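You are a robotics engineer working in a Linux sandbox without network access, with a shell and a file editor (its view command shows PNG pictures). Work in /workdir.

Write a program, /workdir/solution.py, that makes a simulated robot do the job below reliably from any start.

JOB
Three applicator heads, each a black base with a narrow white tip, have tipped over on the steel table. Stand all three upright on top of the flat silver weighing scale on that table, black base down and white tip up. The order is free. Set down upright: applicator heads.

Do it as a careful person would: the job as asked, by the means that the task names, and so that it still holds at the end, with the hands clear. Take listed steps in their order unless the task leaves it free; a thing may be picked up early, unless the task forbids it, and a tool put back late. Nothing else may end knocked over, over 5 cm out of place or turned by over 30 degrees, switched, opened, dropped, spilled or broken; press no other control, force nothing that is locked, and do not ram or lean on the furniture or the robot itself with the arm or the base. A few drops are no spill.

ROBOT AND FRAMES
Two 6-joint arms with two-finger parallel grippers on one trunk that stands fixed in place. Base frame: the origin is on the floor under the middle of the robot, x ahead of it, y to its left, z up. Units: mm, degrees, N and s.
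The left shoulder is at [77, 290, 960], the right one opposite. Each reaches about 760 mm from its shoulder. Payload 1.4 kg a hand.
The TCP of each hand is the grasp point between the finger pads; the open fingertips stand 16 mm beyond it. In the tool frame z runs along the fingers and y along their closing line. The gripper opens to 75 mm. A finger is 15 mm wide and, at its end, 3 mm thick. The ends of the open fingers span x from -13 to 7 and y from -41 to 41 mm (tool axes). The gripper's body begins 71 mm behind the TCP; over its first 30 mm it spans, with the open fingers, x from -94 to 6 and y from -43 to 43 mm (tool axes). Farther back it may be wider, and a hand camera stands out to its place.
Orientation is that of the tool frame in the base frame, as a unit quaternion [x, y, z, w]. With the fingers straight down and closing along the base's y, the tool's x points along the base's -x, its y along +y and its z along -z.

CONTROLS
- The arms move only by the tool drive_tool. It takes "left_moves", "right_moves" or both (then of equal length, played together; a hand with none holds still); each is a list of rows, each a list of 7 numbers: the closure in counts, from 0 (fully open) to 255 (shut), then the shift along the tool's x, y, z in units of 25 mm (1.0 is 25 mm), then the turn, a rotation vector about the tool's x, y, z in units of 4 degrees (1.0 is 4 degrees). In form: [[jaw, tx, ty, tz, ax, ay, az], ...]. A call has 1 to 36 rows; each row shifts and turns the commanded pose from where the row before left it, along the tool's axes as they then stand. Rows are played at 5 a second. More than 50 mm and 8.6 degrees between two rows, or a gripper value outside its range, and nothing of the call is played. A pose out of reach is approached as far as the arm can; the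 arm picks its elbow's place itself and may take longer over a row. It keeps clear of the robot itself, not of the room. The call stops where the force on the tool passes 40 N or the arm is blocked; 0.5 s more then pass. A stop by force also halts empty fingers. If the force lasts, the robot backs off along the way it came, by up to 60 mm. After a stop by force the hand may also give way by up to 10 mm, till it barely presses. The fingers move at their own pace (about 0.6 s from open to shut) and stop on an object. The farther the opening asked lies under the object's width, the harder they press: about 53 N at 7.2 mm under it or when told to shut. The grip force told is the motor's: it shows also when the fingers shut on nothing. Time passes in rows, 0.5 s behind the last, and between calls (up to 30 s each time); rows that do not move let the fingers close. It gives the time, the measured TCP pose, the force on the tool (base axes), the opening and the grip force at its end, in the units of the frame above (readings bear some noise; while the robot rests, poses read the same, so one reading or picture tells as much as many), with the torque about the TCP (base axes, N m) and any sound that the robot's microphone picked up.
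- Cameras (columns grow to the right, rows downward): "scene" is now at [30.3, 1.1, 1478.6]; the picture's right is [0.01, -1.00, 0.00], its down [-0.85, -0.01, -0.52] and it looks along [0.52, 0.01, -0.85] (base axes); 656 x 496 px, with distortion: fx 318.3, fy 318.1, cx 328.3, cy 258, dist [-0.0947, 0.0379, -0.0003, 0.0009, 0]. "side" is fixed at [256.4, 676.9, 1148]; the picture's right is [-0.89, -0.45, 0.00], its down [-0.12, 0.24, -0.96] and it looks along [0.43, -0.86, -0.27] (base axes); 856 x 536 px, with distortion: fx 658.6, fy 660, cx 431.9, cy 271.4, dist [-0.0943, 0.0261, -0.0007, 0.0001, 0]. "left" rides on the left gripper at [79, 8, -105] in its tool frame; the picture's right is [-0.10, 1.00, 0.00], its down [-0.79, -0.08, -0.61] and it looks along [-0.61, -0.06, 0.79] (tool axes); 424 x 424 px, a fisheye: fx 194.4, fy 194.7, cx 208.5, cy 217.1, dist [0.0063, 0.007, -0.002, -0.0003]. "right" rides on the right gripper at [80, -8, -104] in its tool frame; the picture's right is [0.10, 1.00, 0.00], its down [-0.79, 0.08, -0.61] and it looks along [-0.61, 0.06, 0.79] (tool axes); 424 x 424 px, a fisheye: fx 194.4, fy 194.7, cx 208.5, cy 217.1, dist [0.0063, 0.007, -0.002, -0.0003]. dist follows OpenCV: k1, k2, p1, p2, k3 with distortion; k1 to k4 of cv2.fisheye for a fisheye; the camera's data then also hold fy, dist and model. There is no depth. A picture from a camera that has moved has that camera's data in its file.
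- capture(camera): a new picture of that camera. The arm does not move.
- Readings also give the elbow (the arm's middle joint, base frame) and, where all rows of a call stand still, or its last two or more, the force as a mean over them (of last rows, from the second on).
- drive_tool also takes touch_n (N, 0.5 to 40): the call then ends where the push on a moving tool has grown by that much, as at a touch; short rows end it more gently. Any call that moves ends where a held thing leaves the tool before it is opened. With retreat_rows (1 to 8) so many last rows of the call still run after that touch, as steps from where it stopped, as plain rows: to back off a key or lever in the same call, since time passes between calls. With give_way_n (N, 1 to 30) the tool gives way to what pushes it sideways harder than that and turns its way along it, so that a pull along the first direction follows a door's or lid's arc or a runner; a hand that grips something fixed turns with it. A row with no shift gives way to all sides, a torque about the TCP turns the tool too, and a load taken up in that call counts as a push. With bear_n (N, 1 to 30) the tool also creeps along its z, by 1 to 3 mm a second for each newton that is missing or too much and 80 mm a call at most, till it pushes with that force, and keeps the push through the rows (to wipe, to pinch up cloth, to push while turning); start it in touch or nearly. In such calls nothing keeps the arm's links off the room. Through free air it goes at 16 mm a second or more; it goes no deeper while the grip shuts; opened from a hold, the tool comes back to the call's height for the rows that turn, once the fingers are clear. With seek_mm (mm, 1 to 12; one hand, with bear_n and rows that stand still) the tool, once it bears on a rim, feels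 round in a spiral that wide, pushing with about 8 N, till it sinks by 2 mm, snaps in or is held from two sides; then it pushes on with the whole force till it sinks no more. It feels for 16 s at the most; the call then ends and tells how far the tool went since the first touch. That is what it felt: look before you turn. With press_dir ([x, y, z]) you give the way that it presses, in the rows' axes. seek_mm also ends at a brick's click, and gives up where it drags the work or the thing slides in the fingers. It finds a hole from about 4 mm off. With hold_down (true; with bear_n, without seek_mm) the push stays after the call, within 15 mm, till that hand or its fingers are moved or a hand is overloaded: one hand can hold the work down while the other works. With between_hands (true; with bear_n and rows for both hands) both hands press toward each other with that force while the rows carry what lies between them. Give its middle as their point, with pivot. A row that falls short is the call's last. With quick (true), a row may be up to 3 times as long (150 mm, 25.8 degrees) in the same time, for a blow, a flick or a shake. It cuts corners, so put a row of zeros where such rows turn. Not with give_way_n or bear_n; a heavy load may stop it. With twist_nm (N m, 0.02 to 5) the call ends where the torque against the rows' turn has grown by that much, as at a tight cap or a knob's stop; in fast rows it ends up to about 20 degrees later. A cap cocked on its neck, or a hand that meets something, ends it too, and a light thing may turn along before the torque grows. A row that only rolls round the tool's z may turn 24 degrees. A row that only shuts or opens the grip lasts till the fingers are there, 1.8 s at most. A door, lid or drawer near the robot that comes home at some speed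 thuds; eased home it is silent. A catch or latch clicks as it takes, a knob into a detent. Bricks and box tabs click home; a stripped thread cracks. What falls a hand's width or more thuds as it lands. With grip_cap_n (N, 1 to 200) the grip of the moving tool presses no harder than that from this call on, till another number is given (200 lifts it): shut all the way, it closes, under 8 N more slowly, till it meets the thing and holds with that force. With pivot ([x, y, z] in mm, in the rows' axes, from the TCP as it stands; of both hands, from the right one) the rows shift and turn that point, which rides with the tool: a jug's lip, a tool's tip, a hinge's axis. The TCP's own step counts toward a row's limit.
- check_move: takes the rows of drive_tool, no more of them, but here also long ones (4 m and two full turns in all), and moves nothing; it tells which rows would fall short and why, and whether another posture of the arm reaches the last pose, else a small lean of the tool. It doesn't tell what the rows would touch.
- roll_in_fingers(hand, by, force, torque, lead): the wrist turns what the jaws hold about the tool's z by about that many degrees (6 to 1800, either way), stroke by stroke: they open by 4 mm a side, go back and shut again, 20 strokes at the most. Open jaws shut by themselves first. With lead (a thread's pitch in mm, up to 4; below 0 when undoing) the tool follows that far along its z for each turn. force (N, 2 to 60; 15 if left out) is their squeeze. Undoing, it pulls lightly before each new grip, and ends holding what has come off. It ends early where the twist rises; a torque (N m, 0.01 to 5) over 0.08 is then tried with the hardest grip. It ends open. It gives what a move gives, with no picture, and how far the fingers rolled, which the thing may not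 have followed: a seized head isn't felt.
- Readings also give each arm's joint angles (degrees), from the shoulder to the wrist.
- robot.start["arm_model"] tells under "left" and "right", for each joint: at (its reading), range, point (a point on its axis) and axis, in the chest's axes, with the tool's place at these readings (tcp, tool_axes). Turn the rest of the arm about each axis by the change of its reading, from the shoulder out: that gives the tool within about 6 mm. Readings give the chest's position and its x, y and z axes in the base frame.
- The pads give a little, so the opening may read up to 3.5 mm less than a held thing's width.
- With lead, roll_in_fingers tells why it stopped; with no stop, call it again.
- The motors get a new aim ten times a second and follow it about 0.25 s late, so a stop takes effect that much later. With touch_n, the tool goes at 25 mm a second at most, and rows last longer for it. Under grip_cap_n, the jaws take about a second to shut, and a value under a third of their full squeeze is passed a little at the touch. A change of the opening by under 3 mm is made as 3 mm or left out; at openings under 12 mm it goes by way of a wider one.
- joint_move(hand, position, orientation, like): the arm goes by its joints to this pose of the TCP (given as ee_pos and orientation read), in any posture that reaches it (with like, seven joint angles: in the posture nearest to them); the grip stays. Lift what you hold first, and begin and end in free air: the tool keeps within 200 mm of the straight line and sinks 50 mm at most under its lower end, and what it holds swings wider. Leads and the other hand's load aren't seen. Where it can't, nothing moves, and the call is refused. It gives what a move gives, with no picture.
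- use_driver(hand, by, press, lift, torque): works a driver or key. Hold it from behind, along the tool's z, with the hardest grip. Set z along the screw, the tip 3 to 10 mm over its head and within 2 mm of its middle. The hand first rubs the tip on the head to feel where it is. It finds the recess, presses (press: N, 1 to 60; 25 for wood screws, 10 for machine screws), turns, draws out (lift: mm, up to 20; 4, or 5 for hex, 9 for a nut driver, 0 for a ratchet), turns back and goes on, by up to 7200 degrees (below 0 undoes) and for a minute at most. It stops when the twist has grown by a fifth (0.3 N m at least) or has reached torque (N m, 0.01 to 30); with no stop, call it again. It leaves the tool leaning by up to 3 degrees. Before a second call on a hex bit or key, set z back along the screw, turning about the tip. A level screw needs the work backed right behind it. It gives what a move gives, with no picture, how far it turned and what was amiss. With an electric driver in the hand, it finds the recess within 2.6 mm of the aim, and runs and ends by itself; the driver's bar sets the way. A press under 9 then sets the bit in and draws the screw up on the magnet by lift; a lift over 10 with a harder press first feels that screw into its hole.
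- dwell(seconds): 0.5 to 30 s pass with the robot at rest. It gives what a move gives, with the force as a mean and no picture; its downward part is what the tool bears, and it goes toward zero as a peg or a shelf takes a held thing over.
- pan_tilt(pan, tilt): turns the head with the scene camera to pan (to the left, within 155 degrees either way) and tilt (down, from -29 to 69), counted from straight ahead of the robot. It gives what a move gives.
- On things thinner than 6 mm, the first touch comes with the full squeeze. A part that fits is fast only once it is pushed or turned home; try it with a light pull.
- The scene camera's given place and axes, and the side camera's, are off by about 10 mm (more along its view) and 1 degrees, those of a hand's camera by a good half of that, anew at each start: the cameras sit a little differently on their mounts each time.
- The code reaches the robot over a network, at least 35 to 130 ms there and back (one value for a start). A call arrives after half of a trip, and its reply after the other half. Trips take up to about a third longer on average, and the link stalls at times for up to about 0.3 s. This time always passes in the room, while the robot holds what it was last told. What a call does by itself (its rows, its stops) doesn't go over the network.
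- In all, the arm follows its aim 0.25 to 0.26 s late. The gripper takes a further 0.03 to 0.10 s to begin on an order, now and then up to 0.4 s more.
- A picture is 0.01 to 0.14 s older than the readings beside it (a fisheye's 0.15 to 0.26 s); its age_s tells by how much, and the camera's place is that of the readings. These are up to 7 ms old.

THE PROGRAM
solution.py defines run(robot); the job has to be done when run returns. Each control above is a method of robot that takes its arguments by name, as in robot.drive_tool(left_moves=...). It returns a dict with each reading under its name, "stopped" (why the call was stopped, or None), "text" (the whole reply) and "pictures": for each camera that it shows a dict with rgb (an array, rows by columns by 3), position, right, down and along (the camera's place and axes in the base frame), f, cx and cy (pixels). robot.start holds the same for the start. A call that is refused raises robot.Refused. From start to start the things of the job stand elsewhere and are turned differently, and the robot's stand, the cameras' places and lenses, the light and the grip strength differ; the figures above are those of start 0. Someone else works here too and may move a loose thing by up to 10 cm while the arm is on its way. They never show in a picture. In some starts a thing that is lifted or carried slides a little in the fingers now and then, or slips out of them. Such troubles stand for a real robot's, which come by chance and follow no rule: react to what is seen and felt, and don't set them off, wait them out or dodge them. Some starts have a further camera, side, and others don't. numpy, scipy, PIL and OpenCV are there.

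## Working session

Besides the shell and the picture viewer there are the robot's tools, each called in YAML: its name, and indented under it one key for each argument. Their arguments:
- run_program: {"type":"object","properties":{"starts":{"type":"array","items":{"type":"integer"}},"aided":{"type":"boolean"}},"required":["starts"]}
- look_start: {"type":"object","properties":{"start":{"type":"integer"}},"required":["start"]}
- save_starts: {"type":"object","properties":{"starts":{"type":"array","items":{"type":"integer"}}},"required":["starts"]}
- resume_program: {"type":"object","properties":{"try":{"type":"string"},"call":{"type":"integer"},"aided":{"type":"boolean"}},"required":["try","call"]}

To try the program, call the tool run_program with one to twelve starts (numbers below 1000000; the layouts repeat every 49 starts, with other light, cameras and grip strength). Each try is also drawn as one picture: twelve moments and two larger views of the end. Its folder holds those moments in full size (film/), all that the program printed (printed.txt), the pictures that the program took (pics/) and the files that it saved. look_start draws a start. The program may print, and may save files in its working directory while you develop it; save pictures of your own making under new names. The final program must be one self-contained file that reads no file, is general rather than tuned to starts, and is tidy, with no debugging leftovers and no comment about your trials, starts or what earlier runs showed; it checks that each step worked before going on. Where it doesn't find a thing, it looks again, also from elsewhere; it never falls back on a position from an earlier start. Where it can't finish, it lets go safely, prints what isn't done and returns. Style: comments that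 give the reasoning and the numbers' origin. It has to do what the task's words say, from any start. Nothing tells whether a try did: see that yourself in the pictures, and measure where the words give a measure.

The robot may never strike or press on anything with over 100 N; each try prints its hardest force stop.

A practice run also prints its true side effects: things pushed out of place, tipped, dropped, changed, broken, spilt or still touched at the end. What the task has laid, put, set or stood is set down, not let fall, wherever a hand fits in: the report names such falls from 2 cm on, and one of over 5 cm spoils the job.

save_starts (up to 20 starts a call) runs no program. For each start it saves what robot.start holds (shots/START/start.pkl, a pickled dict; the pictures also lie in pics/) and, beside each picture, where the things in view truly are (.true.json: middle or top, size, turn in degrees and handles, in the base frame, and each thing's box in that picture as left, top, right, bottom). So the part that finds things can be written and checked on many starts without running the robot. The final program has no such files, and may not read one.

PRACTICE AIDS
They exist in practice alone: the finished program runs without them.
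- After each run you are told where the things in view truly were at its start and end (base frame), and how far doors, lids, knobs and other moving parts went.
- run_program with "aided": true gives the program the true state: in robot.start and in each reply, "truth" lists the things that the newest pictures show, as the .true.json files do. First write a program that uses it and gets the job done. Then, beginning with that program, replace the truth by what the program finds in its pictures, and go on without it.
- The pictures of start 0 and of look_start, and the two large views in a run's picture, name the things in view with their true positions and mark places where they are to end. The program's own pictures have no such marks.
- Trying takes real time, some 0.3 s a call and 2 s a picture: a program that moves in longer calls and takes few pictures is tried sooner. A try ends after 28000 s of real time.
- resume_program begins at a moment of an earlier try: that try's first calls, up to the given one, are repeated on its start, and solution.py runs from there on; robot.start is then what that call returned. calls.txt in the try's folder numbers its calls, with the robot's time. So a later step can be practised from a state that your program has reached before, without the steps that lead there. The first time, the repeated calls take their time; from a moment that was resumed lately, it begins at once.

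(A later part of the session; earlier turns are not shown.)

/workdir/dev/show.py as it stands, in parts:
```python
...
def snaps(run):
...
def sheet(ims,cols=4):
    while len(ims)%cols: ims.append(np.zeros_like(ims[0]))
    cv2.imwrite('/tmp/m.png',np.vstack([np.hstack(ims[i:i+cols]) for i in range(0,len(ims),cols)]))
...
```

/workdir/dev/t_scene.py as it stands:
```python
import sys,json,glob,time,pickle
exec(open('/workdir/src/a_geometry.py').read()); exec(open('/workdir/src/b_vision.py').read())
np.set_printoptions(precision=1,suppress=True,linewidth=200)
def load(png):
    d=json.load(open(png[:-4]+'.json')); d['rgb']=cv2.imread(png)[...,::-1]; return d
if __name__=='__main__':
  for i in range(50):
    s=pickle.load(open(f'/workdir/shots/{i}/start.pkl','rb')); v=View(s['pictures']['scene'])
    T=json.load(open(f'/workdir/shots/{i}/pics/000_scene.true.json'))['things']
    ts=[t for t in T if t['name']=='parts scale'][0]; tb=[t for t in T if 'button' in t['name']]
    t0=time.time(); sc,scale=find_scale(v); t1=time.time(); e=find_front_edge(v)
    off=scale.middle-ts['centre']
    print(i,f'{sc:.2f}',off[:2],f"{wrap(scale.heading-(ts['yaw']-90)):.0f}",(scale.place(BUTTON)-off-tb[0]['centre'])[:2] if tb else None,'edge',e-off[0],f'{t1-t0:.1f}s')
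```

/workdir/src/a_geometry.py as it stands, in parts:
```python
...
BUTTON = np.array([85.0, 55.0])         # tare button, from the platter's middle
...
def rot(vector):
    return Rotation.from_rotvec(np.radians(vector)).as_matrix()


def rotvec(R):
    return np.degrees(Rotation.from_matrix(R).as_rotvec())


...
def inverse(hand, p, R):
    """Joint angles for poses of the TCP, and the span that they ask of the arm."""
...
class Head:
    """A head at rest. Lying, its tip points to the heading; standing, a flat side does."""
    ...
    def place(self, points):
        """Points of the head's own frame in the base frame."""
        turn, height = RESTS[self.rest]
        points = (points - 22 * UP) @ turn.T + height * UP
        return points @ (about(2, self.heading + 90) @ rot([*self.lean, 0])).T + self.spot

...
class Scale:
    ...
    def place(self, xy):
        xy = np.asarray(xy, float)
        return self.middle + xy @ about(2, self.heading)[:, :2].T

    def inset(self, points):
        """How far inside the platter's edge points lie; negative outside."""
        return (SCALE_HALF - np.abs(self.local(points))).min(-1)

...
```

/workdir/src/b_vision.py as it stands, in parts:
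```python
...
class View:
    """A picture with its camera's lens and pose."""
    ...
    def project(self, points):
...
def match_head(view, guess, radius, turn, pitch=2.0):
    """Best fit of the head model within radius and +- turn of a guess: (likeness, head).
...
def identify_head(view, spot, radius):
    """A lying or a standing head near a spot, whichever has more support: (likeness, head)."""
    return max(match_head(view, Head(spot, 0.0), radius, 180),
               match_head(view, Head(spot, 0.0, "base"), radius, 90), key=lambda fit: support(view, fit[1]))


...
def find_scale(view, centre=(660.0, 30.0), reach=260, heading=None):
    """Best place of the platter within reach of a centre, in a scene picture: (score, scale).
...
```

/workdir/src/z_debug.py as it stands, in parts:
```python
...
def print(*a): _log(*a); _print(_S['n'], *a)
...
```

View /workdir/runs/020_start177147/film.png

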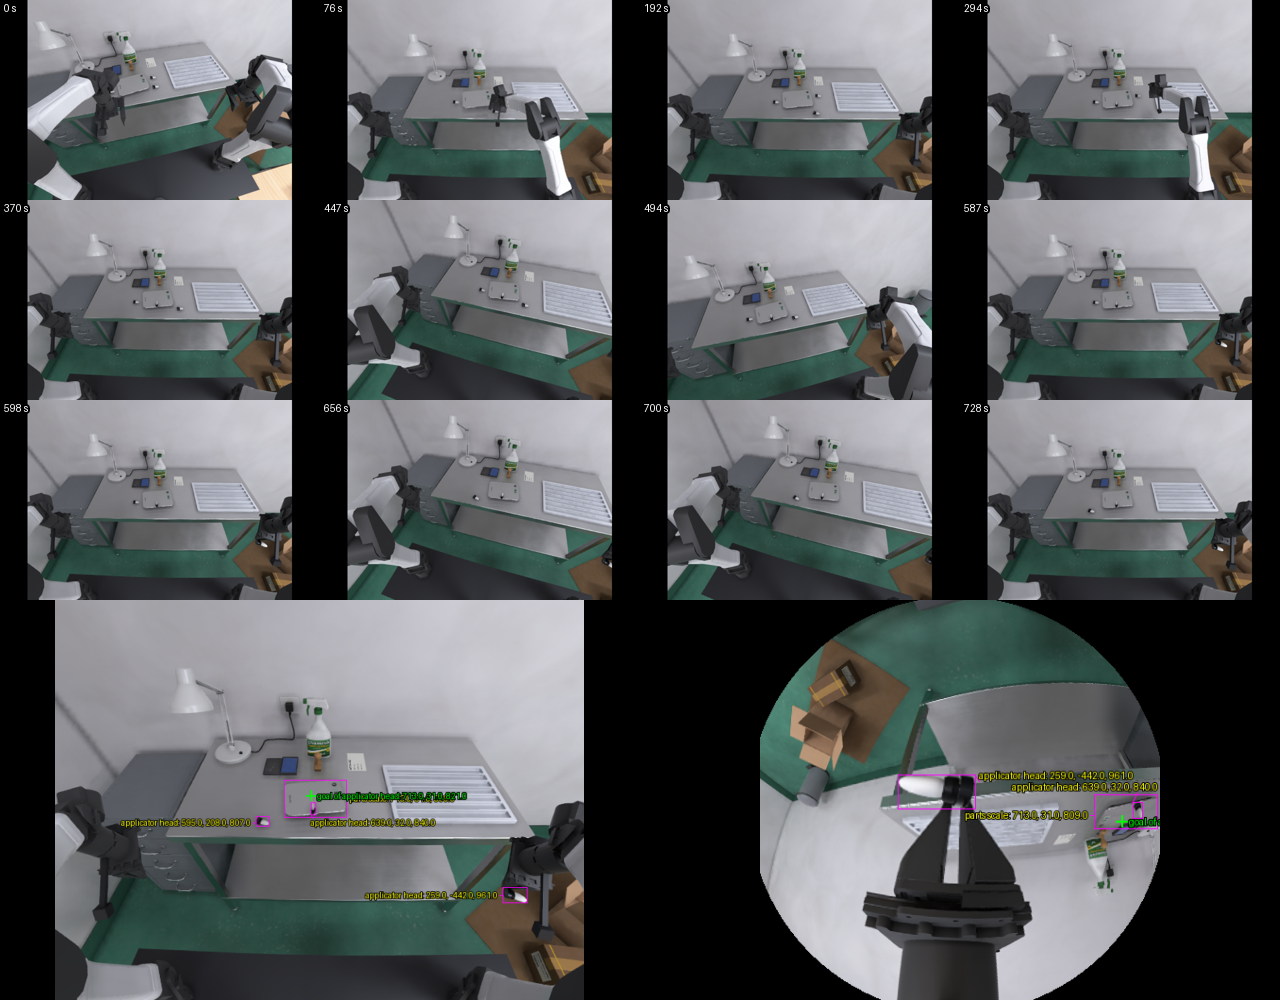

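```bash
cd /workdir; awk -F'[][]' '{split($2,a," "); if (a[1]>=186 && a[1]<=232) print}' runs/020_start177147/log.txt | grep -v "fit 0.[0-6]" | cut -c1-190; cat dev/show.py; ls runs/020_start177147/pics | head -60 | tr '\n' ' '
```

```text
[186   516]      err [-8.3  4.1 -6.1] [ 1.   1.7 -0.2] at [ 291.7 -425.9  963.9] D325 w0.0 F [-1.3  2.4 -4.2]
[186   516]    fit 0.75 [556.4  27.8 749.1] h111 d [ 20.4  55.8 -50.9] lean [ 4.5 -0.9] 
[186   516]    fit 0.86 [545.8 -12.4 790.9] h102 STANDING d [ 9.8 15.6 -9.1] lean [-5.7 -1.6] 
[186   516]    fit 0.93 [592.6 172.3 722.7] h-92 d [ 46.6  82.3 -77.3] lean [-5.3  0.6] 
[186   516]    fit 0.94 [ 539.6 -162.3  755.7] h-82 d [ 19.6   1.7 -44.3] lean [-1.5  1.4] 
[186   516]    fit 0.72 [605.6  -6.5 853.1] h93 d [-24.9 -46.5  35.1] lean [7.4 0.1] 
[186   516] SURVEY edge 538.0 ['[ 618.3 -138.8  800. ] h-82', '[681.4 174.2 800. ] h-87', '[ 539.6 -162.3  800. ] h-82'] 
[187   523]      err [-1.1  1.   0.8] [ 0.1  0.1 -0.1] at [ 505.5 -231.8  844.8] D411 w0.0 F [-6.9 -2.6  0.3]
[188   523] Setback: the hand camera does not find the head.
[189   525]      err [ 0.3  0.5 -3.1] [-0.3  0.7  0.2] at [ 505.8 -231.3  876.7] D425 w0.0 F [-0.1 -0.5 -2.4]
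[190   528]      err [ 4.2 -2.   9.2] [-0.6 -1.1  0. ] at [ 304.2 -432.   979.2] D335 w0.0 F [ 0.9  1.7 -1.3]
[191   528]    scale () 0.87 [707.2  20.9] -84
[193   532]    scale () 0.88 [706.8  24.9] -84
[195   536]    scale () 0.88 [710.1  16. ] -83
[197   540]    scale () 0.86 [707.2  20.9] -84
[198   546]      err [-22.3   2.8 -24. ] [-1.  -3.8  0. ] at [517.7 202.8 946. ] D510 w0.0 F [-8.3  2.3 -2.2]
[200   549]      err [-1.4 -2.1 -0.2] [-0.4  0.9  0.1] at [298.6 427.9 969.8] D331 w0.0 F [3.4 1.1 1.4]
[200   549]    fit 0.96 [687.7 -33.8 750.2] h-24 d [ 61.7 -47.8 -49.8] lean [ 2.4 -0.7] 
[200   549]    fit 0.85 [637.2   5.7 797.9] h-95 STANDING d [11.2 -8.3 -2.1] lean [-5.   0.6] 
[200   549]    fit 1.00 [ 618.2 -151.8  782.6] h-51 d [ 22.2 -37.8 -17.4] lean [ 6.9 -0.6] 
[200   549]    fit 0.72 [ 783.5 -284.2  782.4] h-61 d [ 41.5 -46.2 -17.6] lean [ 3.7 -0.4] 
[201   554]      err [-29.2  -6.1 -32.1] [ 0.2 -1.2 -0. ] at [ 510.8 -206.1  937.9] D509 w0.0 F [-2.1 -1.1 -1.6]
[203   558]      err [-8.5  2.5 -4.2] [0.5 0.6 0.2] at [ 291.5 -427.5  965.8] D323 w0.0 F [-1.9  2.6 -4.4]
[203   558]    fit 0.95 [581.3  42.6 722.2] h37 d [ 49.3  72.6 -77.8] lean [10.   0.4] 
[203   558]    fit 0.85 [543.6 -11.6 789.2] h101 STANDING d [ 11.6  18.4 -10.8] lean [-5.3 -1.5] 
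[203   558]    fit 0.92 [587.9 168.7 723.5] h-92 d [ 43.9  80.7 -76.5] lean [-4.8  0.6] 
[203   558]    fit 0.96 [ 537.  -162.2  754.2] h-82 d [ 21.    1.8 -45.8] lean [-1.8  1.3] 
[203   558]    fit 0.70 [ 539.1 -142.4  743.1] h-98 STANDING d [ 23.1  21.6 -56.9] lean [ 6.5 -1.4] 
[203   558]    fit 0.72 [596.2 -14.8 860.6] h93 d [-28.8 -55.2  42.6] lean [8.3 0.1] 
[203   558] SURVEY edge 540.0 ['[ 618.  -138.9  800. ] h-83', '[681.7 174.1 800. ] h-87'] 
[204   566]      err [-1.  -1.1  0.7] [-0.1 -0.6  0.1] at [ 584.  -210.6  844.7] D485 w0.0 F [-2.8 -0.6  0.4]
[205   566]    fit 0.80 [ 628.4 -128.1  773.1] h-78 d [-11.6  -3.6   9.1] lean [-0.8  1.8] 
[206   566]    scale (6,) 0.88 [707.2  20.9] -83
[206   566]    scale (130,) 0.88 [707.2  20.9] -83
[206   566]   inspected right [ 628.4 -128.1  773.1] h-78 offset [ 10.4  10.8 -26.9]
[206   566] FETCH right o60 tilt34 cost13 -> [600.4 -92.  773.1] h-98
[207   569]      err [-2.  -0.3 -7.3] [0.  0.7 0.1] at [ 619.2 -131.5  835.6] D479 w59.6 F [-4.  -0.5  0.7]
[208   569]    fit 0.88 [ 627.5 -135.2  779.2] h-81 d [-0.9 -7.1  6.1] lean [-3.7  3.5] 
[208   569]    fit 0.72 [ 650.5 -122.9  757.5] h-57 SIDE d [ 22.1   5.2 -15.7] lean [ 5.3 -2.3] 
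[209   571]      err [ 1.6 -0.3 -2.4] [-0.1 -0.   0.1] at [ 621.6 -137.1  818.7] D474 w59.6 F [-1.2 -1.3  1.8]
[210   571]    fit 0.79 [ 632.  -134.7  778.9] h-83 d [ 4.4  0.5 -0.3] lean [-5.1  2.6] 
[211   572]      err [-1.5 -0.7 -1.5] [0.1 0.2 0.1] at [ 622.8 -136.3  804.3] D475 w59.6 F [-7.8 -3.2  1. ]
[212   574]      err [3.3 1.  6.7] [-0.3 -0.8 -0.2] at [ 627.6 -134.6  803.5] D477 w59.6 F [-8.4 -1.8  4.1]
[213   574]   in place, miss [-1.7  2.6  3.1]
[214   580]    grip 0 -> 7.4
[214   580] Setback: the head is not in the fingers as it should be (opening 7 mm).
[215   582]      err [ -2.8  -0.9 -11.2] [-0.2  0.9 -0. ] at [ 628.5 -135.   825.7] D481 w7.4 F [-0.2 -0.3 -1.8]
[216   586]      err [-0.1 -0.7  6.1] [ 0.  -0.2 -0.2] at [ 299.9 -430.7  976.1] D333 w7.4 F [3.5 0.1 1. ]
[217   586]    scale () 0.86 [707.2  20.9] -84
[219   590]    scale () 0.89 [706.8  24.9] -84
[221   594]    scale () 0.87 [710.1  16. ] -83
[223   598]    scale () 0.89 [709.2  21.1] -84
[224   604]      err [-24.5   5.3 -23.8] [-0.4 -3.1  0.1] at [513.5 205.3 946.2] D508 w0.0 F [-2.5  0.   0. ]
[226   608]      err [-0.1  0.3  1.5] [-0.4  0.4  0.2] at [299.9 430.3 971.5] D332 w0.0 F [1.9 0.  0.8]
[226   608]    fit 0.96 [699.1 -30.5 749.1] h-23 d [ 61.1 -48.5 -50.9] lean [ 3.6 -0.6] 
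[226   608]    fit 0.82 [648.    9.4 798.1] h89 STANDING d [10.  -8.6 -1.9] lean [ 3.6 -0.3] 
[227   616]      err [-24.1  -3.6 -32.5] [ 0.3 -2.2 -0.1] at [ 513.9 -203.6  937.5] D509 w7.1 F [10.5  2.4  3.2]
[229   619]      err [-8.3  5.7 -9.4] [0.7 2.  0.2] at [ 291.7 -424.3  960.6] D322 w7.1 F [-0.7  3.1 -4.8]
[229   619]    fit 0.79 [573.1  34.9 742.7] h109 d [ 27.1  62.9 -57.3] lean [ 2.4 -1. ] 
[229   619]    fit 0.86 [559.9  -8.5 786.7] h-77 STANDING d [ 13.9  19.5 -13.3] lean [4.9 1.5] 
[229   619]    fit 0.87 [ 564.7 -190.8  840.1] h102 d [-25.3   1.2  40.1] lean [ 9. -0.] 
[229   619]    fit 0.93 [604.9 169.9 724.3] h-93 d [ 46.9  81.9 -75.7] lean [-5.4  0.5] 
[229   619]    fit 0.72 [615.8  -5.5 852.7] h92 d [-24.3 -47.3  34.7] lean [7.7 0. ] 
[229   619] SURVEY edge 538.0 ['[681.7 174.2 800. ] h-86'] 
[230   627]      err [-4.4  0.7 -8.5] [ 0.   1.6 -0. ] at [632.8 270.7 871.5] D479 w0.0 F [-4.1  0.7  0. ]
[231   627]    fit 0.96 [695.4 183.6 794.7] h-88 d [ 3.2 -1.4 -5.3] lean [-3.3  0.1] 
[232   627]    scale (6,) 0.88 [709.2  21.1] -83
[232   627]    scale (130,) 0.88 [709.2  21.1] -83
[232   627]   inspected left [695.4 183.6 794.7] h-88 offset [13.6  9.4 -5.3]
[232   627] DRAG left o0 tilt42 cost0 [-83.7  15.3  -0. ]
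from t_scene import *
import os
def snaps(run):
    d=glob.glob(f'/workdir/runs/{run}*')[0]
    S=pickle.load(open(f'{d}/snaps.pkl','rb'))
    files=sorted((f for f in os.listdir(f'{d}/pics') if f.endswith('.png') and not f.startswith('000') and ('left' in f or 'right' in f)),key=lambda f:int(f.split('_')[0]))
    out={}
    for x in S:
        for f in x['fits']:
            for k in ('head','guess'):
                if not isinstance(f[k][2],str): f[k]=(*f[k][:2],'base' if f[k][2] else 'flat',*f[k][3:])
    if len(S)!=len(files): print('count',len(S),len(files))
    for s,f in zip(S,files): s['file']=f"{d}/pics/{f}"; out[s['n']]=s
    return out
def view_of(s,k=0):
    v=View(load(s['file'])); v.p,v.R=s['mount']; v.hide_hand(s['w']); v.p,v.R=s['fits'][k]['cam']; return v
def tile(v,head,txt,size=130,k=3,draw=True):
    P,n,pol=head_outline(v,head,2.0); uv=v.project(head.place(P)); m=np.round(uv.mean(0))
    img=(255*(v.rgb[...,::-1]/255.)**0.6).astype(np.uint8)
    a=cv2.resize(cv2.getRectSubPix(img,(size+1,size+1),tuple(m)),None,fx=k,fy=k,interpolation=cv2.INTER_CUBIC)
    if draw:
        for u,vis in zip(uv,v.visible(uv)): cv2.circle(a,tuple(np.round((u-m+size/2)*k+(k-1)/2).astype(int).tolist()),1 if vis else 0,(0,0,255) if vis else (255,0,0),-1)
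    cv2.putText(a,txt,(3,12),0,0.45,(0,255,255)); return a
def sheet(ims,cols=4):
    while len(ims)%cols: ims.append(np.zeros_like(ims[0]))
    cv2.imwrite('/tmp/m.png',np.vstack([np.hstack(ims[i:i+cols]) for i in range(0,len(ims),cols)]))
if __name__=='__main__':
    S=snaps(sys.argv[1]); ims=[]
    for n in map(int,sys.argv[2:]):
        s=S[n]
        for k,f in enumerate(s['fits'][:2]): ims.append(tile(view_of(s,k),Head(*f['head']),f"{n} {f['score']:.2f}"))
    sheet(ims)
084_left.json 084_left.png 085_right.json 085_right.png 089_scene.json 089_scene.png 091_right.json 091_right.png 092_scene.json 092_scene.png 094_right.json 094_right.png 097_right.json 097_right.png 100_scene.json 100_scene.png 102_right.json 102_right.png 103_scene.json 103_scene.png 105_right.json 105_right.png 107_right.json 107_right.png 111_right.json 111_right.png 115_right.json 115_right.png 120_scene.json 120_scene.png 132_scene.json 132_scene.png 134_right.json 134_right.png 135_scene.json 135_scene.png 137_right.json 137_right.png 139_right.json 139_right.png 143_right.json 143_right.png 147_right.json 147_right.png 151_right.json 151_right.png 155_scene.json 155_scene.png 157_scene.json 157_scene.png 158_right.json 158_right.png 170_right.json 170_right.png 172_scene.json 172_scene.png 174_scene.json 174_scene.png 176_scene.json 176_scene.png 
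```

```bash
cd /workdir/dev; cat t_scene.py; ls ../runs/020_start177147/pics | grep png | tr '\n' ' '; python3 - <<'EOF'
from show import *
d='/workdir/runs/020_start177147/pics/'
fs=sorted((f for f in os.listdir(d) if f.endswith('scene.png')),key=lambda f:int(f.split('_')[0]))
fs=[f for f in fs if int(f.split('_')[0])>=172][:8]
ims=[]
for f in fs:
    v=View(load(d+f))
    uv=v.project(np.array([632,22,840.]))
    a=cv2.resize(cv2.getRectSubPix(v.rgb[...,::-1].copy(),(81,81),tuple(uv)),None,fx=4,fy=4,interpolation=cv2.INTER_CUBIC)
    cv2.putText(a,f,(3,12),0,0.45,(0,255,255)); ims.append(a)
    sc=find_scale(v)[1]
    for sp in ([655.3,12.2,818],[640,18,818],[633,22,818]):
        s,h=match_head(v,Head(np.array(sp,float),0.,'base'),23,90); print(f,sp,f'{s:.2f}',h.spot,round(h.heading),'inset',sc.inset(h.spot).round(1))
    s,h=identify_head(v,np.array([633,22,818.]),21); print('   id',f'{s:.2f}',h.spot,round(h.heading),h.rest)
sheet(ims)
EOF
```

```text
import sys,json,glob,time,pickle
exec(open('/workdir/src/a_geometry.py').read()); exec(open('/workdir/src/b_vision.py').read())
np.set_printoptions(precision=1,suppress=True,linewidth=200)
def load(png):
    d=json.load(open(png[:-4]+'.json')); d['rgb']=cv2.imread(png)[...,::-1]; return d
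if __name__=='__main__':
  for i in range(50):
    s=pickle.load(open(f'/workdir/shots/{i}/start.pkl','rb')); v=View(s['pictures']['scene'])
    T=json.load(open(f'/workdir/shots/{i}/pics/000_scene.true.json'))['things']
    ts=[t for t in T if t['name']=='parts scale'][0]; tb=[t for t in T if 'button' in t['name']]
    t0=time.time(); sc,scale=find_scale(v); t1=time.time(); e=find_front_edge(v)
    off=scale.middle-ts['centre']
    print(i,f'{sc:.2f}',off[:2],f"{wrap(scale.heading-(ts['yaw']-90)):.0f}",(scale.place(BUTTON)-off-tb[0]['centre'])[:2] if tb else None,'edge',e-off[0],f'{t1-t0:.1f}s')
084_left.png 085_right.png 089_scene.png 091_right.png 092_scene.png 094_right.png 097_right.png 100_scene.png 102_right.png 103_scene.png 105_right.png 107_right.png 111_right.png 115_right.png 120_scene.png 132_scene.png 134_right.png 135_scene.png 137_right.png 139_right.png 143_right.png 147_right.png 151_right.png 155_scene.png 157_scene.png 158_right.png 170_right.png 172_scene.png 174_scene.png 176_scene.png 178_scene.png 180_left.png 184_right.png 187_right.png 188_scene.png 190_right.png 192_right.png 198_scene.png 200_scene.png 202_scene.png 204_scene.png 206_left.png 209_right.png 213_right.png 216_scene.png 218_scene.png 220_scene.png 222_scene.png 224_left.png 227_right.png 231_right.png 234_scene.png 236_scene.png 238_scene.png 240_scene.png 242_left.png 245_right.png 249_right.png 252_scene.png 254_scene.png 256_scene.png 258_scene.png 260_left.png 263_right.png 267_right.png 270_scene.png 272_scene.png 274_scene.png 276_scene.png 278_left.png 281_right.png 284_right.png 288_scene.png 290_scene.png 292_scene.png 294_scene.png 296_left.png 299_right.png 302_right.png 303_scene.png 305_right.png 307_right.png 310_right.png 314_scene.png 316_scene.png 318_scene.png 320_scene.png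 322_left.png 325_right.png 328_left.png 329_scene.png 331_left.png 334_left.png 339_scene.png 341_scene.png 343_scene.png 345_scene.png 347_left.png 350_right.png 353_right.png 356_scene.png 358_scene.png 360_scene.png 362_scene.png 364_left.png 367_right.png 172_scene.png [655.3, 12.2, 818] 0.60 [642.9  23.  818. ] 82 inset 19.3
172_scene.png [640, 18, 818] 0.60 [642.9  23.  818. ] 82 inset 19.2
172_scene.png [633, 22, 818] 0.60 [642.9  23.  818. ] 82 inset 19.3
   id 0.60 [642.9  22.9 818. ] 82 base
174_scene.png [655.3, 12.2, 818] 0.64 [639.3  26.9 818. ] 83 inset 18.1
174_scene.png [640, 18, 818] 0.64 [639.4  27.1 818. ] 84 inset 18.2
174_scene.png [633, 22, 818] 0.64 [639.3  27.  818. ] 84 inset 18.1
   id 0.64 [639.4  26.9 818. ] 84 base
176_scene.png [655.3, 12.2, 818] 0.68 [644.2  18.3 818. ] 89 inset 20.1
176_scene.png [640, 18, 818] 0.68 [644.2  18.3 818. ] 89 inset 20.0
176_scene.png [633, 22, 818] 0.68 [644.2  18.2 818. ] 89 inset 20.0
   id 0.68 [644.3  18.3 818. ] 88 base
178_scene.png [655.3, 12.2, 818] 0.57 [642.9  22.9 818. ] 83 inset 19.3
178_scene.png [640, 18, 818] 0.57 [642.9  23.  818. ] 83 inset 19.3
178_scene.png [633, 22, 818] 0.57 [642.9  23.1 818. ] 84 inset 19.3
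   id 0.57 [642.9  22.9 818. ] 83 base
188_scene.png [655.3, 12.2, 818] 0.57 [643.1  22.9 818. ] 82 inset 21.4
188_scene.png [640, 18, 818] 0.57 [643.1  23.  818. ] 82 inset 21.4
188_scene.png [633, 22, 818] 0.57 [643.1  23.  818. ] 83 inset 21.5
   id 0.57 [643.1  22.9 818. ] 82 base
198_scene.png [655.3, 12.2, 818] 0.57 [643.1  22.9 818. ] 82 inset 21.5
198_scene.png [640, 18, 818] 0.57 [643.1  22.9 818. ] 82 inset 21.5
198_scene.png [633, 22, 818] 0.57 [643.2  23.  818. ] 82 inset 21.5
   id 0.57 [643.1  22.9 818. ] 82 base
200_scene.png [655.3, 12.2, 818] 0.64 [639.4  26.9 818. ] 85 inset 18.2
200_scene.png [640, 18, 818] 0.66 [639.1  27.2 818. ] -92 inset 18.0
200_scene.png [633, 22, 818] 0.65 [639.3  27.  818. ] -93 inset 18.1
   id 0.65 [639.2  27.2 818. ] -90 base
202_scene.png [655.3, 12.2, 818] 0.65 [644.3  18.4 818. ] -94 inset 20.1
202_scene.png [640, 18, 818] 0.65 [644.2  18.4 818. ] -94 inset 20.0
202_scene.png [633, 22, 818] 0.65 [643.7  18.3 818. ] 86 inset 19.6
   id 0.64 [644.2  18.4 818. ] 86 base
```

View /tmp/m.png

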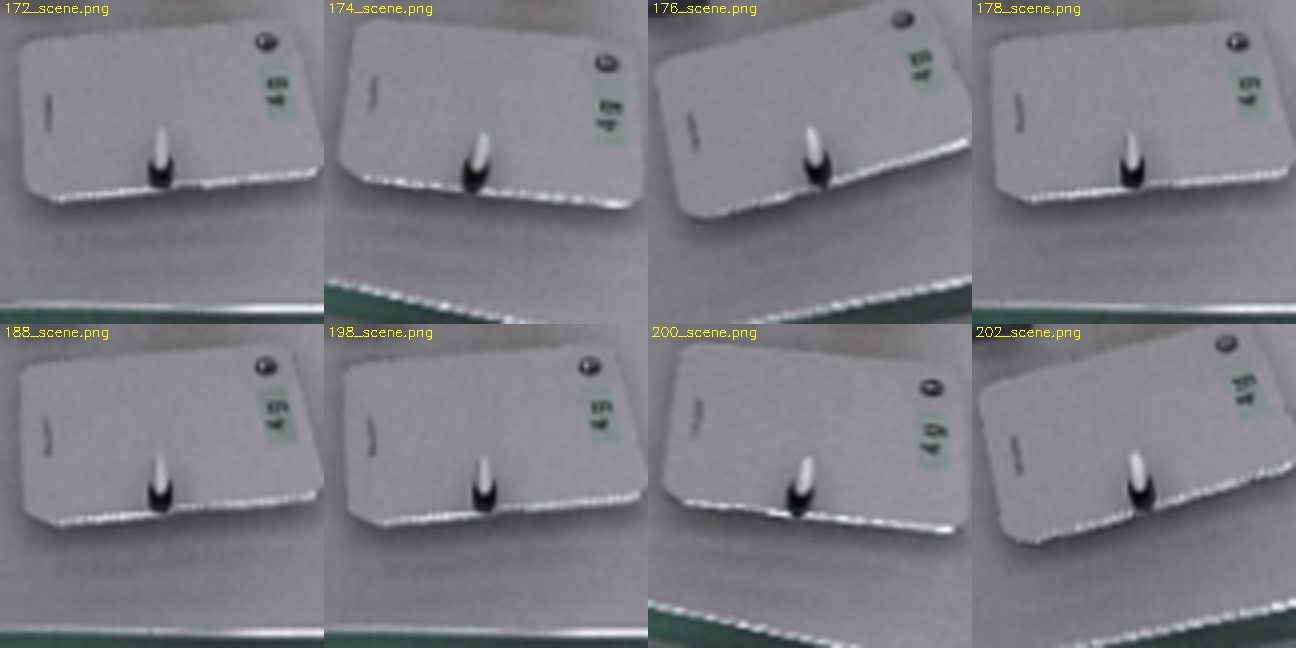

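```bash
cd /workdir/dev; python3 - <<'EOF'
from show import *
for run in ('019_start177147','020_start177147'):
    S=pickle.load(open(f'/workdir/runs/{run}/snaps.pkl','rb'))
    for h in ('left','right'):
        s=[x for x in S if x['hand']==h]
        if s: print(run,h,s[0]['mount'][0],rotvec(s[0]['mount'][1]))
S=pickle.load(open(f'/workdir/runs/020_start177147/snaps.pkl','rb'))
d='/workdir/runs/020_start177147/pics/'
files=sorted((f for f in os.listdir(d) if f.endswith('.png') and ('left' in f or 'right' in f)),key=lambda f:int(f.split('_')[0]))[2:]
for s,f in zip(S,files):
    j=json.load(open(d+f[:-4]+'.json'))
    print(s['n'],f,s['p'],'nominal mount from json',(np.array(j['position'])-s['p'])@s['R'],j.get('age_s'))
EOF
grep -n "fit\|inspected" ../runs/019_start177147/log.txt | sed -n 1,40p | cut -c1-150
```

```text
019_start177147 left [  80.1    5.1 -110.9] [-28.1 -31.7  92. ]
019_start177147 right [  81.6   -8.7 -102.8] [-30.5 -27.5  80.7]
020_start177147 left [  76.6    3.2 -105.9] [-28.3 -31.2  91. ]
020_start177147 right [  80.7   -5.9 -101.8] [-29.3 -27.5  81.8]
8 091_right.png [ 536.4 -184.5  874.3] nominal mount from json [  77.4   -7.3 -105.3] 0.232
11 094_right.png [585.6 -96.7 853.7] nominal mount from json [  77.7   -8.3 -104.8] 0.22
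13 097_right.png [609.  -73.1 827.8] nominal mount from json [  78.3   -8.4 -104.3] 0.245
18 102_right.png [ 545.1 -165.1  867.3] nominal mount from json [  77.7   -7.3 -105.1] 0.214
21 105_right.png [599.7 -87.1 824.8] nominal mount from json [  78.2   -6.6 -104.9] 0.233
23 107_right.png [ 583.6 -101.4  829.2] nominal mount from json [  78.    -6.6 -105.1] 0.218
26 111_right.png [ 583.9 -103.4  808.4] nominal mount from json [  78.2   -6.4 -104.9] 0.24
30 115_right.png [ 589.8 -104.   808.5] nominal mount from json [  78.    -6.7 -105.1] 0.23
47 134_right.png [ 535.4 -183.2  842.5] nominal mount from json [  77.5   -7.3 -105.2] 0.232
50 137_right.png [585.1 -94.4 843.4] nominal mount from json [  80.5   -6.6 -104.7] 0.223
52 139_right.png [ 578.6 -102.5  817. ] nominal mount from json [  80.4   -6.8 -104.9] 0.235
55 143_right.png [584.4 -98.  808. ] nominal mount from json [  80.7   -6.8 -104.7] 0.214
59 147_right.png [585.  -94.5 809.5] nominal mount from json [  80.7   -6.6 -104.8] 0.217
63 151_right.png [584.7 -91.2 809.1] nominal mount from json [  81.    -6.7 -105.1] 0.221
69 158_right.png [642.4  28.  828.1] nominal mount from json [  77.8   -7.  -104.4] 0.226
80 170_right.png [624.   29.5 868.4] nominal mount from json [  78.    -6.8 -104.4] 0.23
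90 180_left.png [515.  203.6 947.1] nominal mount from json [  80.2    7.5 -104.5] 0.229
93 184_right.png [ 513.9 -203.7  941. ] nominal mount from json [  76.7   -7.7 -104.4] 0.217
96 187_right.png [ 694.8 -212.   854.6] nominal mount from json [  77.4   -7.  -105.1] 0.24
99 190_right.png [ 767.1 -117.4  830.5] nominal mount from json [  80.    -6.3 -104.1] 0.241
101 192_right.png [ 768.4 -123.2  805.7] nominal mount from json [  80.6   -6.5 -104.4] 0.219
114 206_left.png [515.8 205.3 944.7] nominal mount from json [  79.7    7.2 -104.5] 0.201
117 209_right.png [ 516.2 -204.1  936.4] nominal mount from json [  76.8   -7.3 -104.3] 0.224
120 213_right.png [ 509.3 -234.5  842.2] nominal mount from json [  77.7   -7.1 -105.1] 0.241
131 224_left.png [515.5 204.  948. ] nominal mount from json [  80.     7.  -104.5] 0.203
134 227_right.png [ 512.6 -202.2  942.5] nominal mount from json [  76.5   -7.  -104.9] 0.242
137 231_right.png [ 508.  -235.3  844.8] nominal mount from json [  77.4   -6.6 -105.1] 0.228
148 242_left.png [518.4 206.1 945.7] nominal mount from json [  79.9    7.2 -104.4] 0.207
151 245_right.png [ 515.8 -204.4  946.8] nominal mount from json [  77.    -7.  -106.4] 0.24
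154 249_right.png [ 523.5 -229.   838.1] nominal mount from json [  77.7   -7.2 -105.3] 0.241
165 260_left.png [517.2 204.7 950.5] nominal mount from json [  79.8    7.1 -104.3] 0.208
168 263_right.png [ 513.6 -204.1  939.7] nominal mount from json [  76.7   -7.1 -104.1] 0.217
171 267_right.png [ 508.2 -231.7  837.7] nominal mount from json [  77.4   -7.  -105.5] 0.214
182 278_left.png [518.9 204.4 949.9] nominal mount from json [  79.6    7.3 -104.5] 0.217
185 281_right.png [ 515.5 -204.   933.4] nominal mount from json [  77.7   -6.8 -106. ] 0.236
188 284_right.png [ 505.5 -231.8  844.8] nominal mount from json [  77.3   -6.4 -105. ] 0.243
199 296_left.png [517.7 202.8 946. ] nominal mount from json [  80.     7.3 -104.6] 0.229
202 299_right.png [ 510.8 -206.1  937.9] nominal mount from json [  76.5   -7.3 -106.8] 0.218
205 302_right.png [ 584.  -210.6  844.7] nominal mount from json [  77.6   -6.9 -105. ] 0.246
208 305_right.png [ 619.2 -131.5  835.6] nominal mount from json [  77.7   -6.6 -104.7] 0.231
210 307_right.png [ 621.6 -137.1  818.7] nominal mount from json [  78.    -7.1 -104.7] 0.216
213 310_right.png [ 627.6 -134.6  803.5] nominal mount from json [  77.9   -6.5 -104.9] 0.231
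225 322_left.png [513.5 205.3 946.2] nominal mount from json [  79.8    7.  -104.5] 0.202
228 325_right.png [ 513.9 -203.6  937.5] nominal mount from json [  76.6   -6.9 -104. ] 0.219
231 328_left.png [632.8 270.7 871.5] nominal mount from json [  80.     6.8 -104.7] 0.227
234 331_left.png [692.4 189.6 853.2] nominal mount from json [  78.9    7.1 -104.8] 0.229
237 334_left.png [692.2 182.6 843.5] nominal mount from json [  78.8    6.9 -105. ] 0.208
250 347_left.png [518.1 202.  945.3] nominal mount from json [  79.8    7.1 -104.3] 0.229
253 350_right.png [ 510.3 -201.9  934. ] nominal mount from json [  77.9   -7.2 -105.5] 0.22
256 353_right.png [ 512.5 -267.5  851. ] nominal mount from json [  78.    -6.8 -105. ] 0.241
267 364_left.png [513.1 204.6 945.7] nominal mount from json [  80.     7.  -104.6] 0.213
270 367_right.png [ 513.2 -205.6  942.6] nominal mount from json [  76.9   -6.8 -105. ] 0.233
6:[  6    14]    fit 0.86 [ 651.2 -126.7  773.4] h-84 d [  2.7  10.1 -26.6] lean [-0.8  1.8] 
7:[  6    14]    fit 0.59 [ 662.1 -100.3  766.9] h79 STANDING d [ 13.7  36.5 -33.1] lean [-5.2  0.2] 
10:[  7    14]   inspected right [ 651.2 -126.7  773.4] h-84 offset [  2.7  10.1 -26.6]
13:[  9    20]    fit 0.84 [ 656.4 -135.   774.9] h-87 d [ 5.2 -8.3  1.5] lean [-1.7  0.9] 
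15:[ 11    22]    fit 0.78 [ 660.1 -136.9  774.6] h-86 d [ 3.7 -1.9 -0.3] lean [-0.4  0.6] 
24:[ 18    41]    fit 0.89 [ 601.6 -132.7  774.8] h-66 d [ 0.7 -0.2  1.5] lean [-1.8  1.6] 
25:[ 18    41]    fit 0.62 [ 604.9 -111.7  771. ] h-80 STANDING d [ 4.1 20.7 -2.3] lean [-0.4  0.4] 
28:[ 19    41]   inspected right [ 601.6 -132.7  774.8] h-66 offset [  3.4   9.8 -25.2]
31:[ 21    44]    fit 0.90 [ 602.4 -140.5  784. ] h-66 d [ 0.8 -7.9  9.2] lean [-1.9  3.9] 
33:[ 23    46]    fit 0.86 [ 604.9 -141.2  783.5] h-67 d [ 2.5 -0.7 -0.6] lean [-2.5  3.2] 
36:[ 26    50]    fit 0.78 [ 608.9 -136.6  782.7] h-66 d [ 4.   4.6 -0.7] lean [-1.6  2.8] 
40:[ 30    54]    fit 0.79 [ 607.  -137.7  784.7] h-66 d [-1.9 -1.1  2. ] lean [-2.4  4.2] 
44:[ 34    59]    fit 0.80 [ 608.6 -136.8  783.5] h-67 d [ 1.6  0.9 -1.3] lean [-2.8  3.3] 
62:[ 49    89]    fit 0.83 [597.6 -96.2 773.7] h-89 d [ 1.8  1.2 -1.2] lean [-0.5  1.2] 
63:[ 49    89]    fit 0.60 [619.9 -55.1 754.1] h-31 STANDING d [ 24.1  42.3 -20.7] lean [2.3 0.2] 
66:[ 50    89]   inspected right [597.6 -96.2 773.7] h-89 offset [  5.2  11.  -26.3]
70:[ 52    96]    fit 0.95 [ 602.3 -101.3  789.3] h-97 d [ 4.7 -5.1 15.6] lean [-2.7  0.2] 
72:[ 54    98]    fit 0.80 [608.8 -97.3 792.5] h-97 d [6.5 4.  3.3] lean [-1.4  0.3] 
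75:[ 57   101]    fit 0.89 [599.  -99.5 785.8] h-97 d [-10.   -2.   -4.6] lean [-2.8  0.1] 
78:[ 60   105]    fit 0.80 [600.  -98.2 782.4] h-97 d [ 1.   1.3 -3.4] lean [1.2 0.3] 
88:[ 67   127]    fit 0.70 [609.3 -83.3 769.9] h-100 d [ 7.2  8.5 -3.7] lean [ 4.4 -0.4] 
89:[ 67   127]    fit 0.49 [600.  -76.2 788. ] h-71 STANDING d [-2.1 15.6 14.3] lean [4.9 0.4] 
92:[ 68   127]   inspected right [609.3 -83.3 769.9] h-100 offset [ 12.4  19.5 -30.1]
95:[ 70   130]    fit 0.68 [ 607.1 -101.7  778.7] h-95 d [ -2.1 -18.4   8.8] lean [6.  1.1] 
97:[ 72   132]    fit 0.56 [ 606.2 -101.2  779.8] h-97 d [-0.9  0.6  1. ] lean [ 3.6 -0.1] 
100:[ 75   136]    fit 0.58 [605.  -99.7 780.6] h-97 d [-1.2  1.5  0.8] lean [2.2 0.2] 
104:[ 79   141]    fit 0.61 [603.2 -99.9 782. ] h-100 d [-1.8 -0.2  1.4] lean [ 1.1 -0.4] 
108:[ 83   146]    fit 0.59 [ 601.3 -100.7  783.5] h-97 d [-1.9 -0.8  1.4] lean [2.1 0.1] 
127:[ 99   176]    fit 0.72 [ 601.6 -103.3  772.2] h-100 d [-3.5 -2.9  2.3] lean [ 3.  -0.4] 
128:[ 99   176]    fit 0.68 [620.9 -67.7 758.4] h-49 STANDING d [ 15.7  32.7 -11.5] lean [-0.6  0.2] 
131:[100   176]   inspected right [ 601.6 -103.3  772.2] h-100 offset [  8.9  16.6 -27.8]
135:[102   183]    fit 0.56 [ 603.7 -119.   761.9] h-111 d [  2.1 -15.7 -10.3] lean [1.7 0.1] 
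137:[104   186]    fit 0.55 [ 603.5 -114.3  768.4] h-110 d [-0.2  4.8  6.5] lean [7.8 0.1] 
139:[106   188]    fit 0.62 [ 590.4 -111.3  772.9] h-97 d [-13.1   2.9   4.6] lean [ 2.1 -0.1] 
141:[108   190]    fit 0.42 [ 589.1 -110.1  772.8] h-100 d [-1.4  1.2 -0.1] lean [ 6.6 -0.1] 
148:[113   203]    fit 0.73 [ 600.6 -103.1  774.1] h-101 d [-1.1  0.2  1.9] lean [ 2.8 -0.7] 
149:[113   203]    fit 0.53 [604.6 -82.7 776.6] h-62 STANDING d [ 2.9 20.6  4.4] lean [ 2. -0.] 
152:[114   203]   inspected right [ 600.6 -103.1  774.1] h-101 offset [  7.7  16.8 -25.9]
155:[116   208]    fit 0.65 [607.2 -51.7 760.9] h-105 d [  6.6  51.4 -13.1] lean [ 3.1 -0.4] 
157:[118   211]    fit 0.25 [624.9 -33.2 766.2] h-112 d [17.7 18.5  5.2] lean [1. 0.] 
```

```bash
cd /workdir/dev; python3 - <<'EOF'
from show import *
S={s['n']:s for s in pickle.load(open(f'/workdir/runs/020_start177147/snaps.pkl','rb'))}
d='/workdir/runs/020_start177147/pics/'
ims=[]
for n,f in ((199,'296_left.png'),(202,'299_right.png')):
    s=S[n]; v=View(load(d+f)); print(rotvec(s['R']), s['R'][:,2], inverse(s['hand'],s['p'],s['R']))
    img=cv2.resize(v.rgb[...,::-1],None,fx=1.6,fy=1.6,interpolation=cv2.INTER_CUBIC)
    for P in ([639,32,830],[680,188,807],[620,-130,807],[713,31,818]):
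        u=v.project(np.array(P,float))*1.6; cv2.circle(img,tuple(u.astype(int).tolist()),4,(0,0,255),1)
    ims.append(img)
sheet(ims,2)
EOF
```

```text
[ 17.5 170.3  -1.7] [ 0.2 -0.  -1. ] (array([11.9, 54.2, 32.1, 84.8, 89.8,  0.2]), np.float64(509.71255708189886))
[-17.8 172.9   0.9] [ 0.1  0.  -1. ] (array([11.8, 55.1, 32.5, 86.2, 90.1,  0.1]), np.float64(509.43768179037295))
```

View /tmp/m.png

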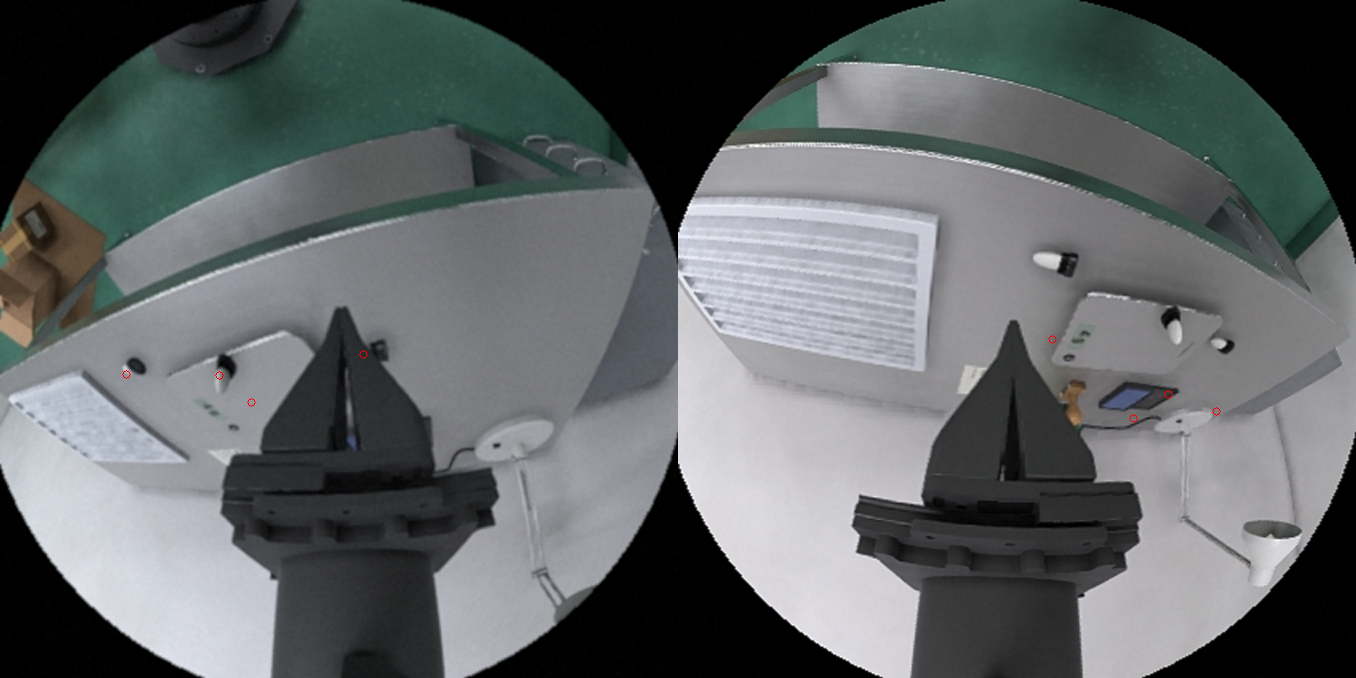

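```bash
cd /workdir/dev; python3 - <<'EOF'
from show import *
from scipy.optimize import least_squares
d='/workdir/runs/020_start177147/pics/'
S={s['n']:s for s in pickle.load(open(f'/workdir/runs/020_start177147/snaps.pkl','rb'))}
v=View(load(d+'299_right.png'))
sc=Scale(np.array([713,31,818.]),-82.)
P=np.array([[620,-130,807],[639,32,836],[680,188,807],sc.place(BUTTON)+[0,0,2],sc.place([85,0])])
uv=(np.array([[1057,263],[1173,322],[1222,345],[1069,357],[1083,332]])-[678,0])/1.6
def f(x):
    w=copy.copy(v); w.p=v.p+x[:3]; w.R=rot(x[3:])@v.R
    return (w.project(P)-uv).ravel()
r=least_squares(f,np.zeros(6)); print(r.x,r.fun)
s=S[202]; print('tcp shift',(v.p+r.x[:3]+rot(r.x[3:])@(s['p']-v.p))-s['p'])
EOF
grep -n "joint angles\|elbow" ../runs/020_start177147/calls.txt | head; ls ../runs/020_start177147/
```

```text
[-16.   11.5  16.8   1.4 -14.3  -2.3] [-0.  -1.3 -0.5  1.2 -0.2 -0.9  1.4 -0.8 -0.6  1.7]
tcp shift [ 6.4  9.8 41.3]
calls.txt
film
film.png
log.txt
pics
printed.txt
snaps.pkl
solution.py
```

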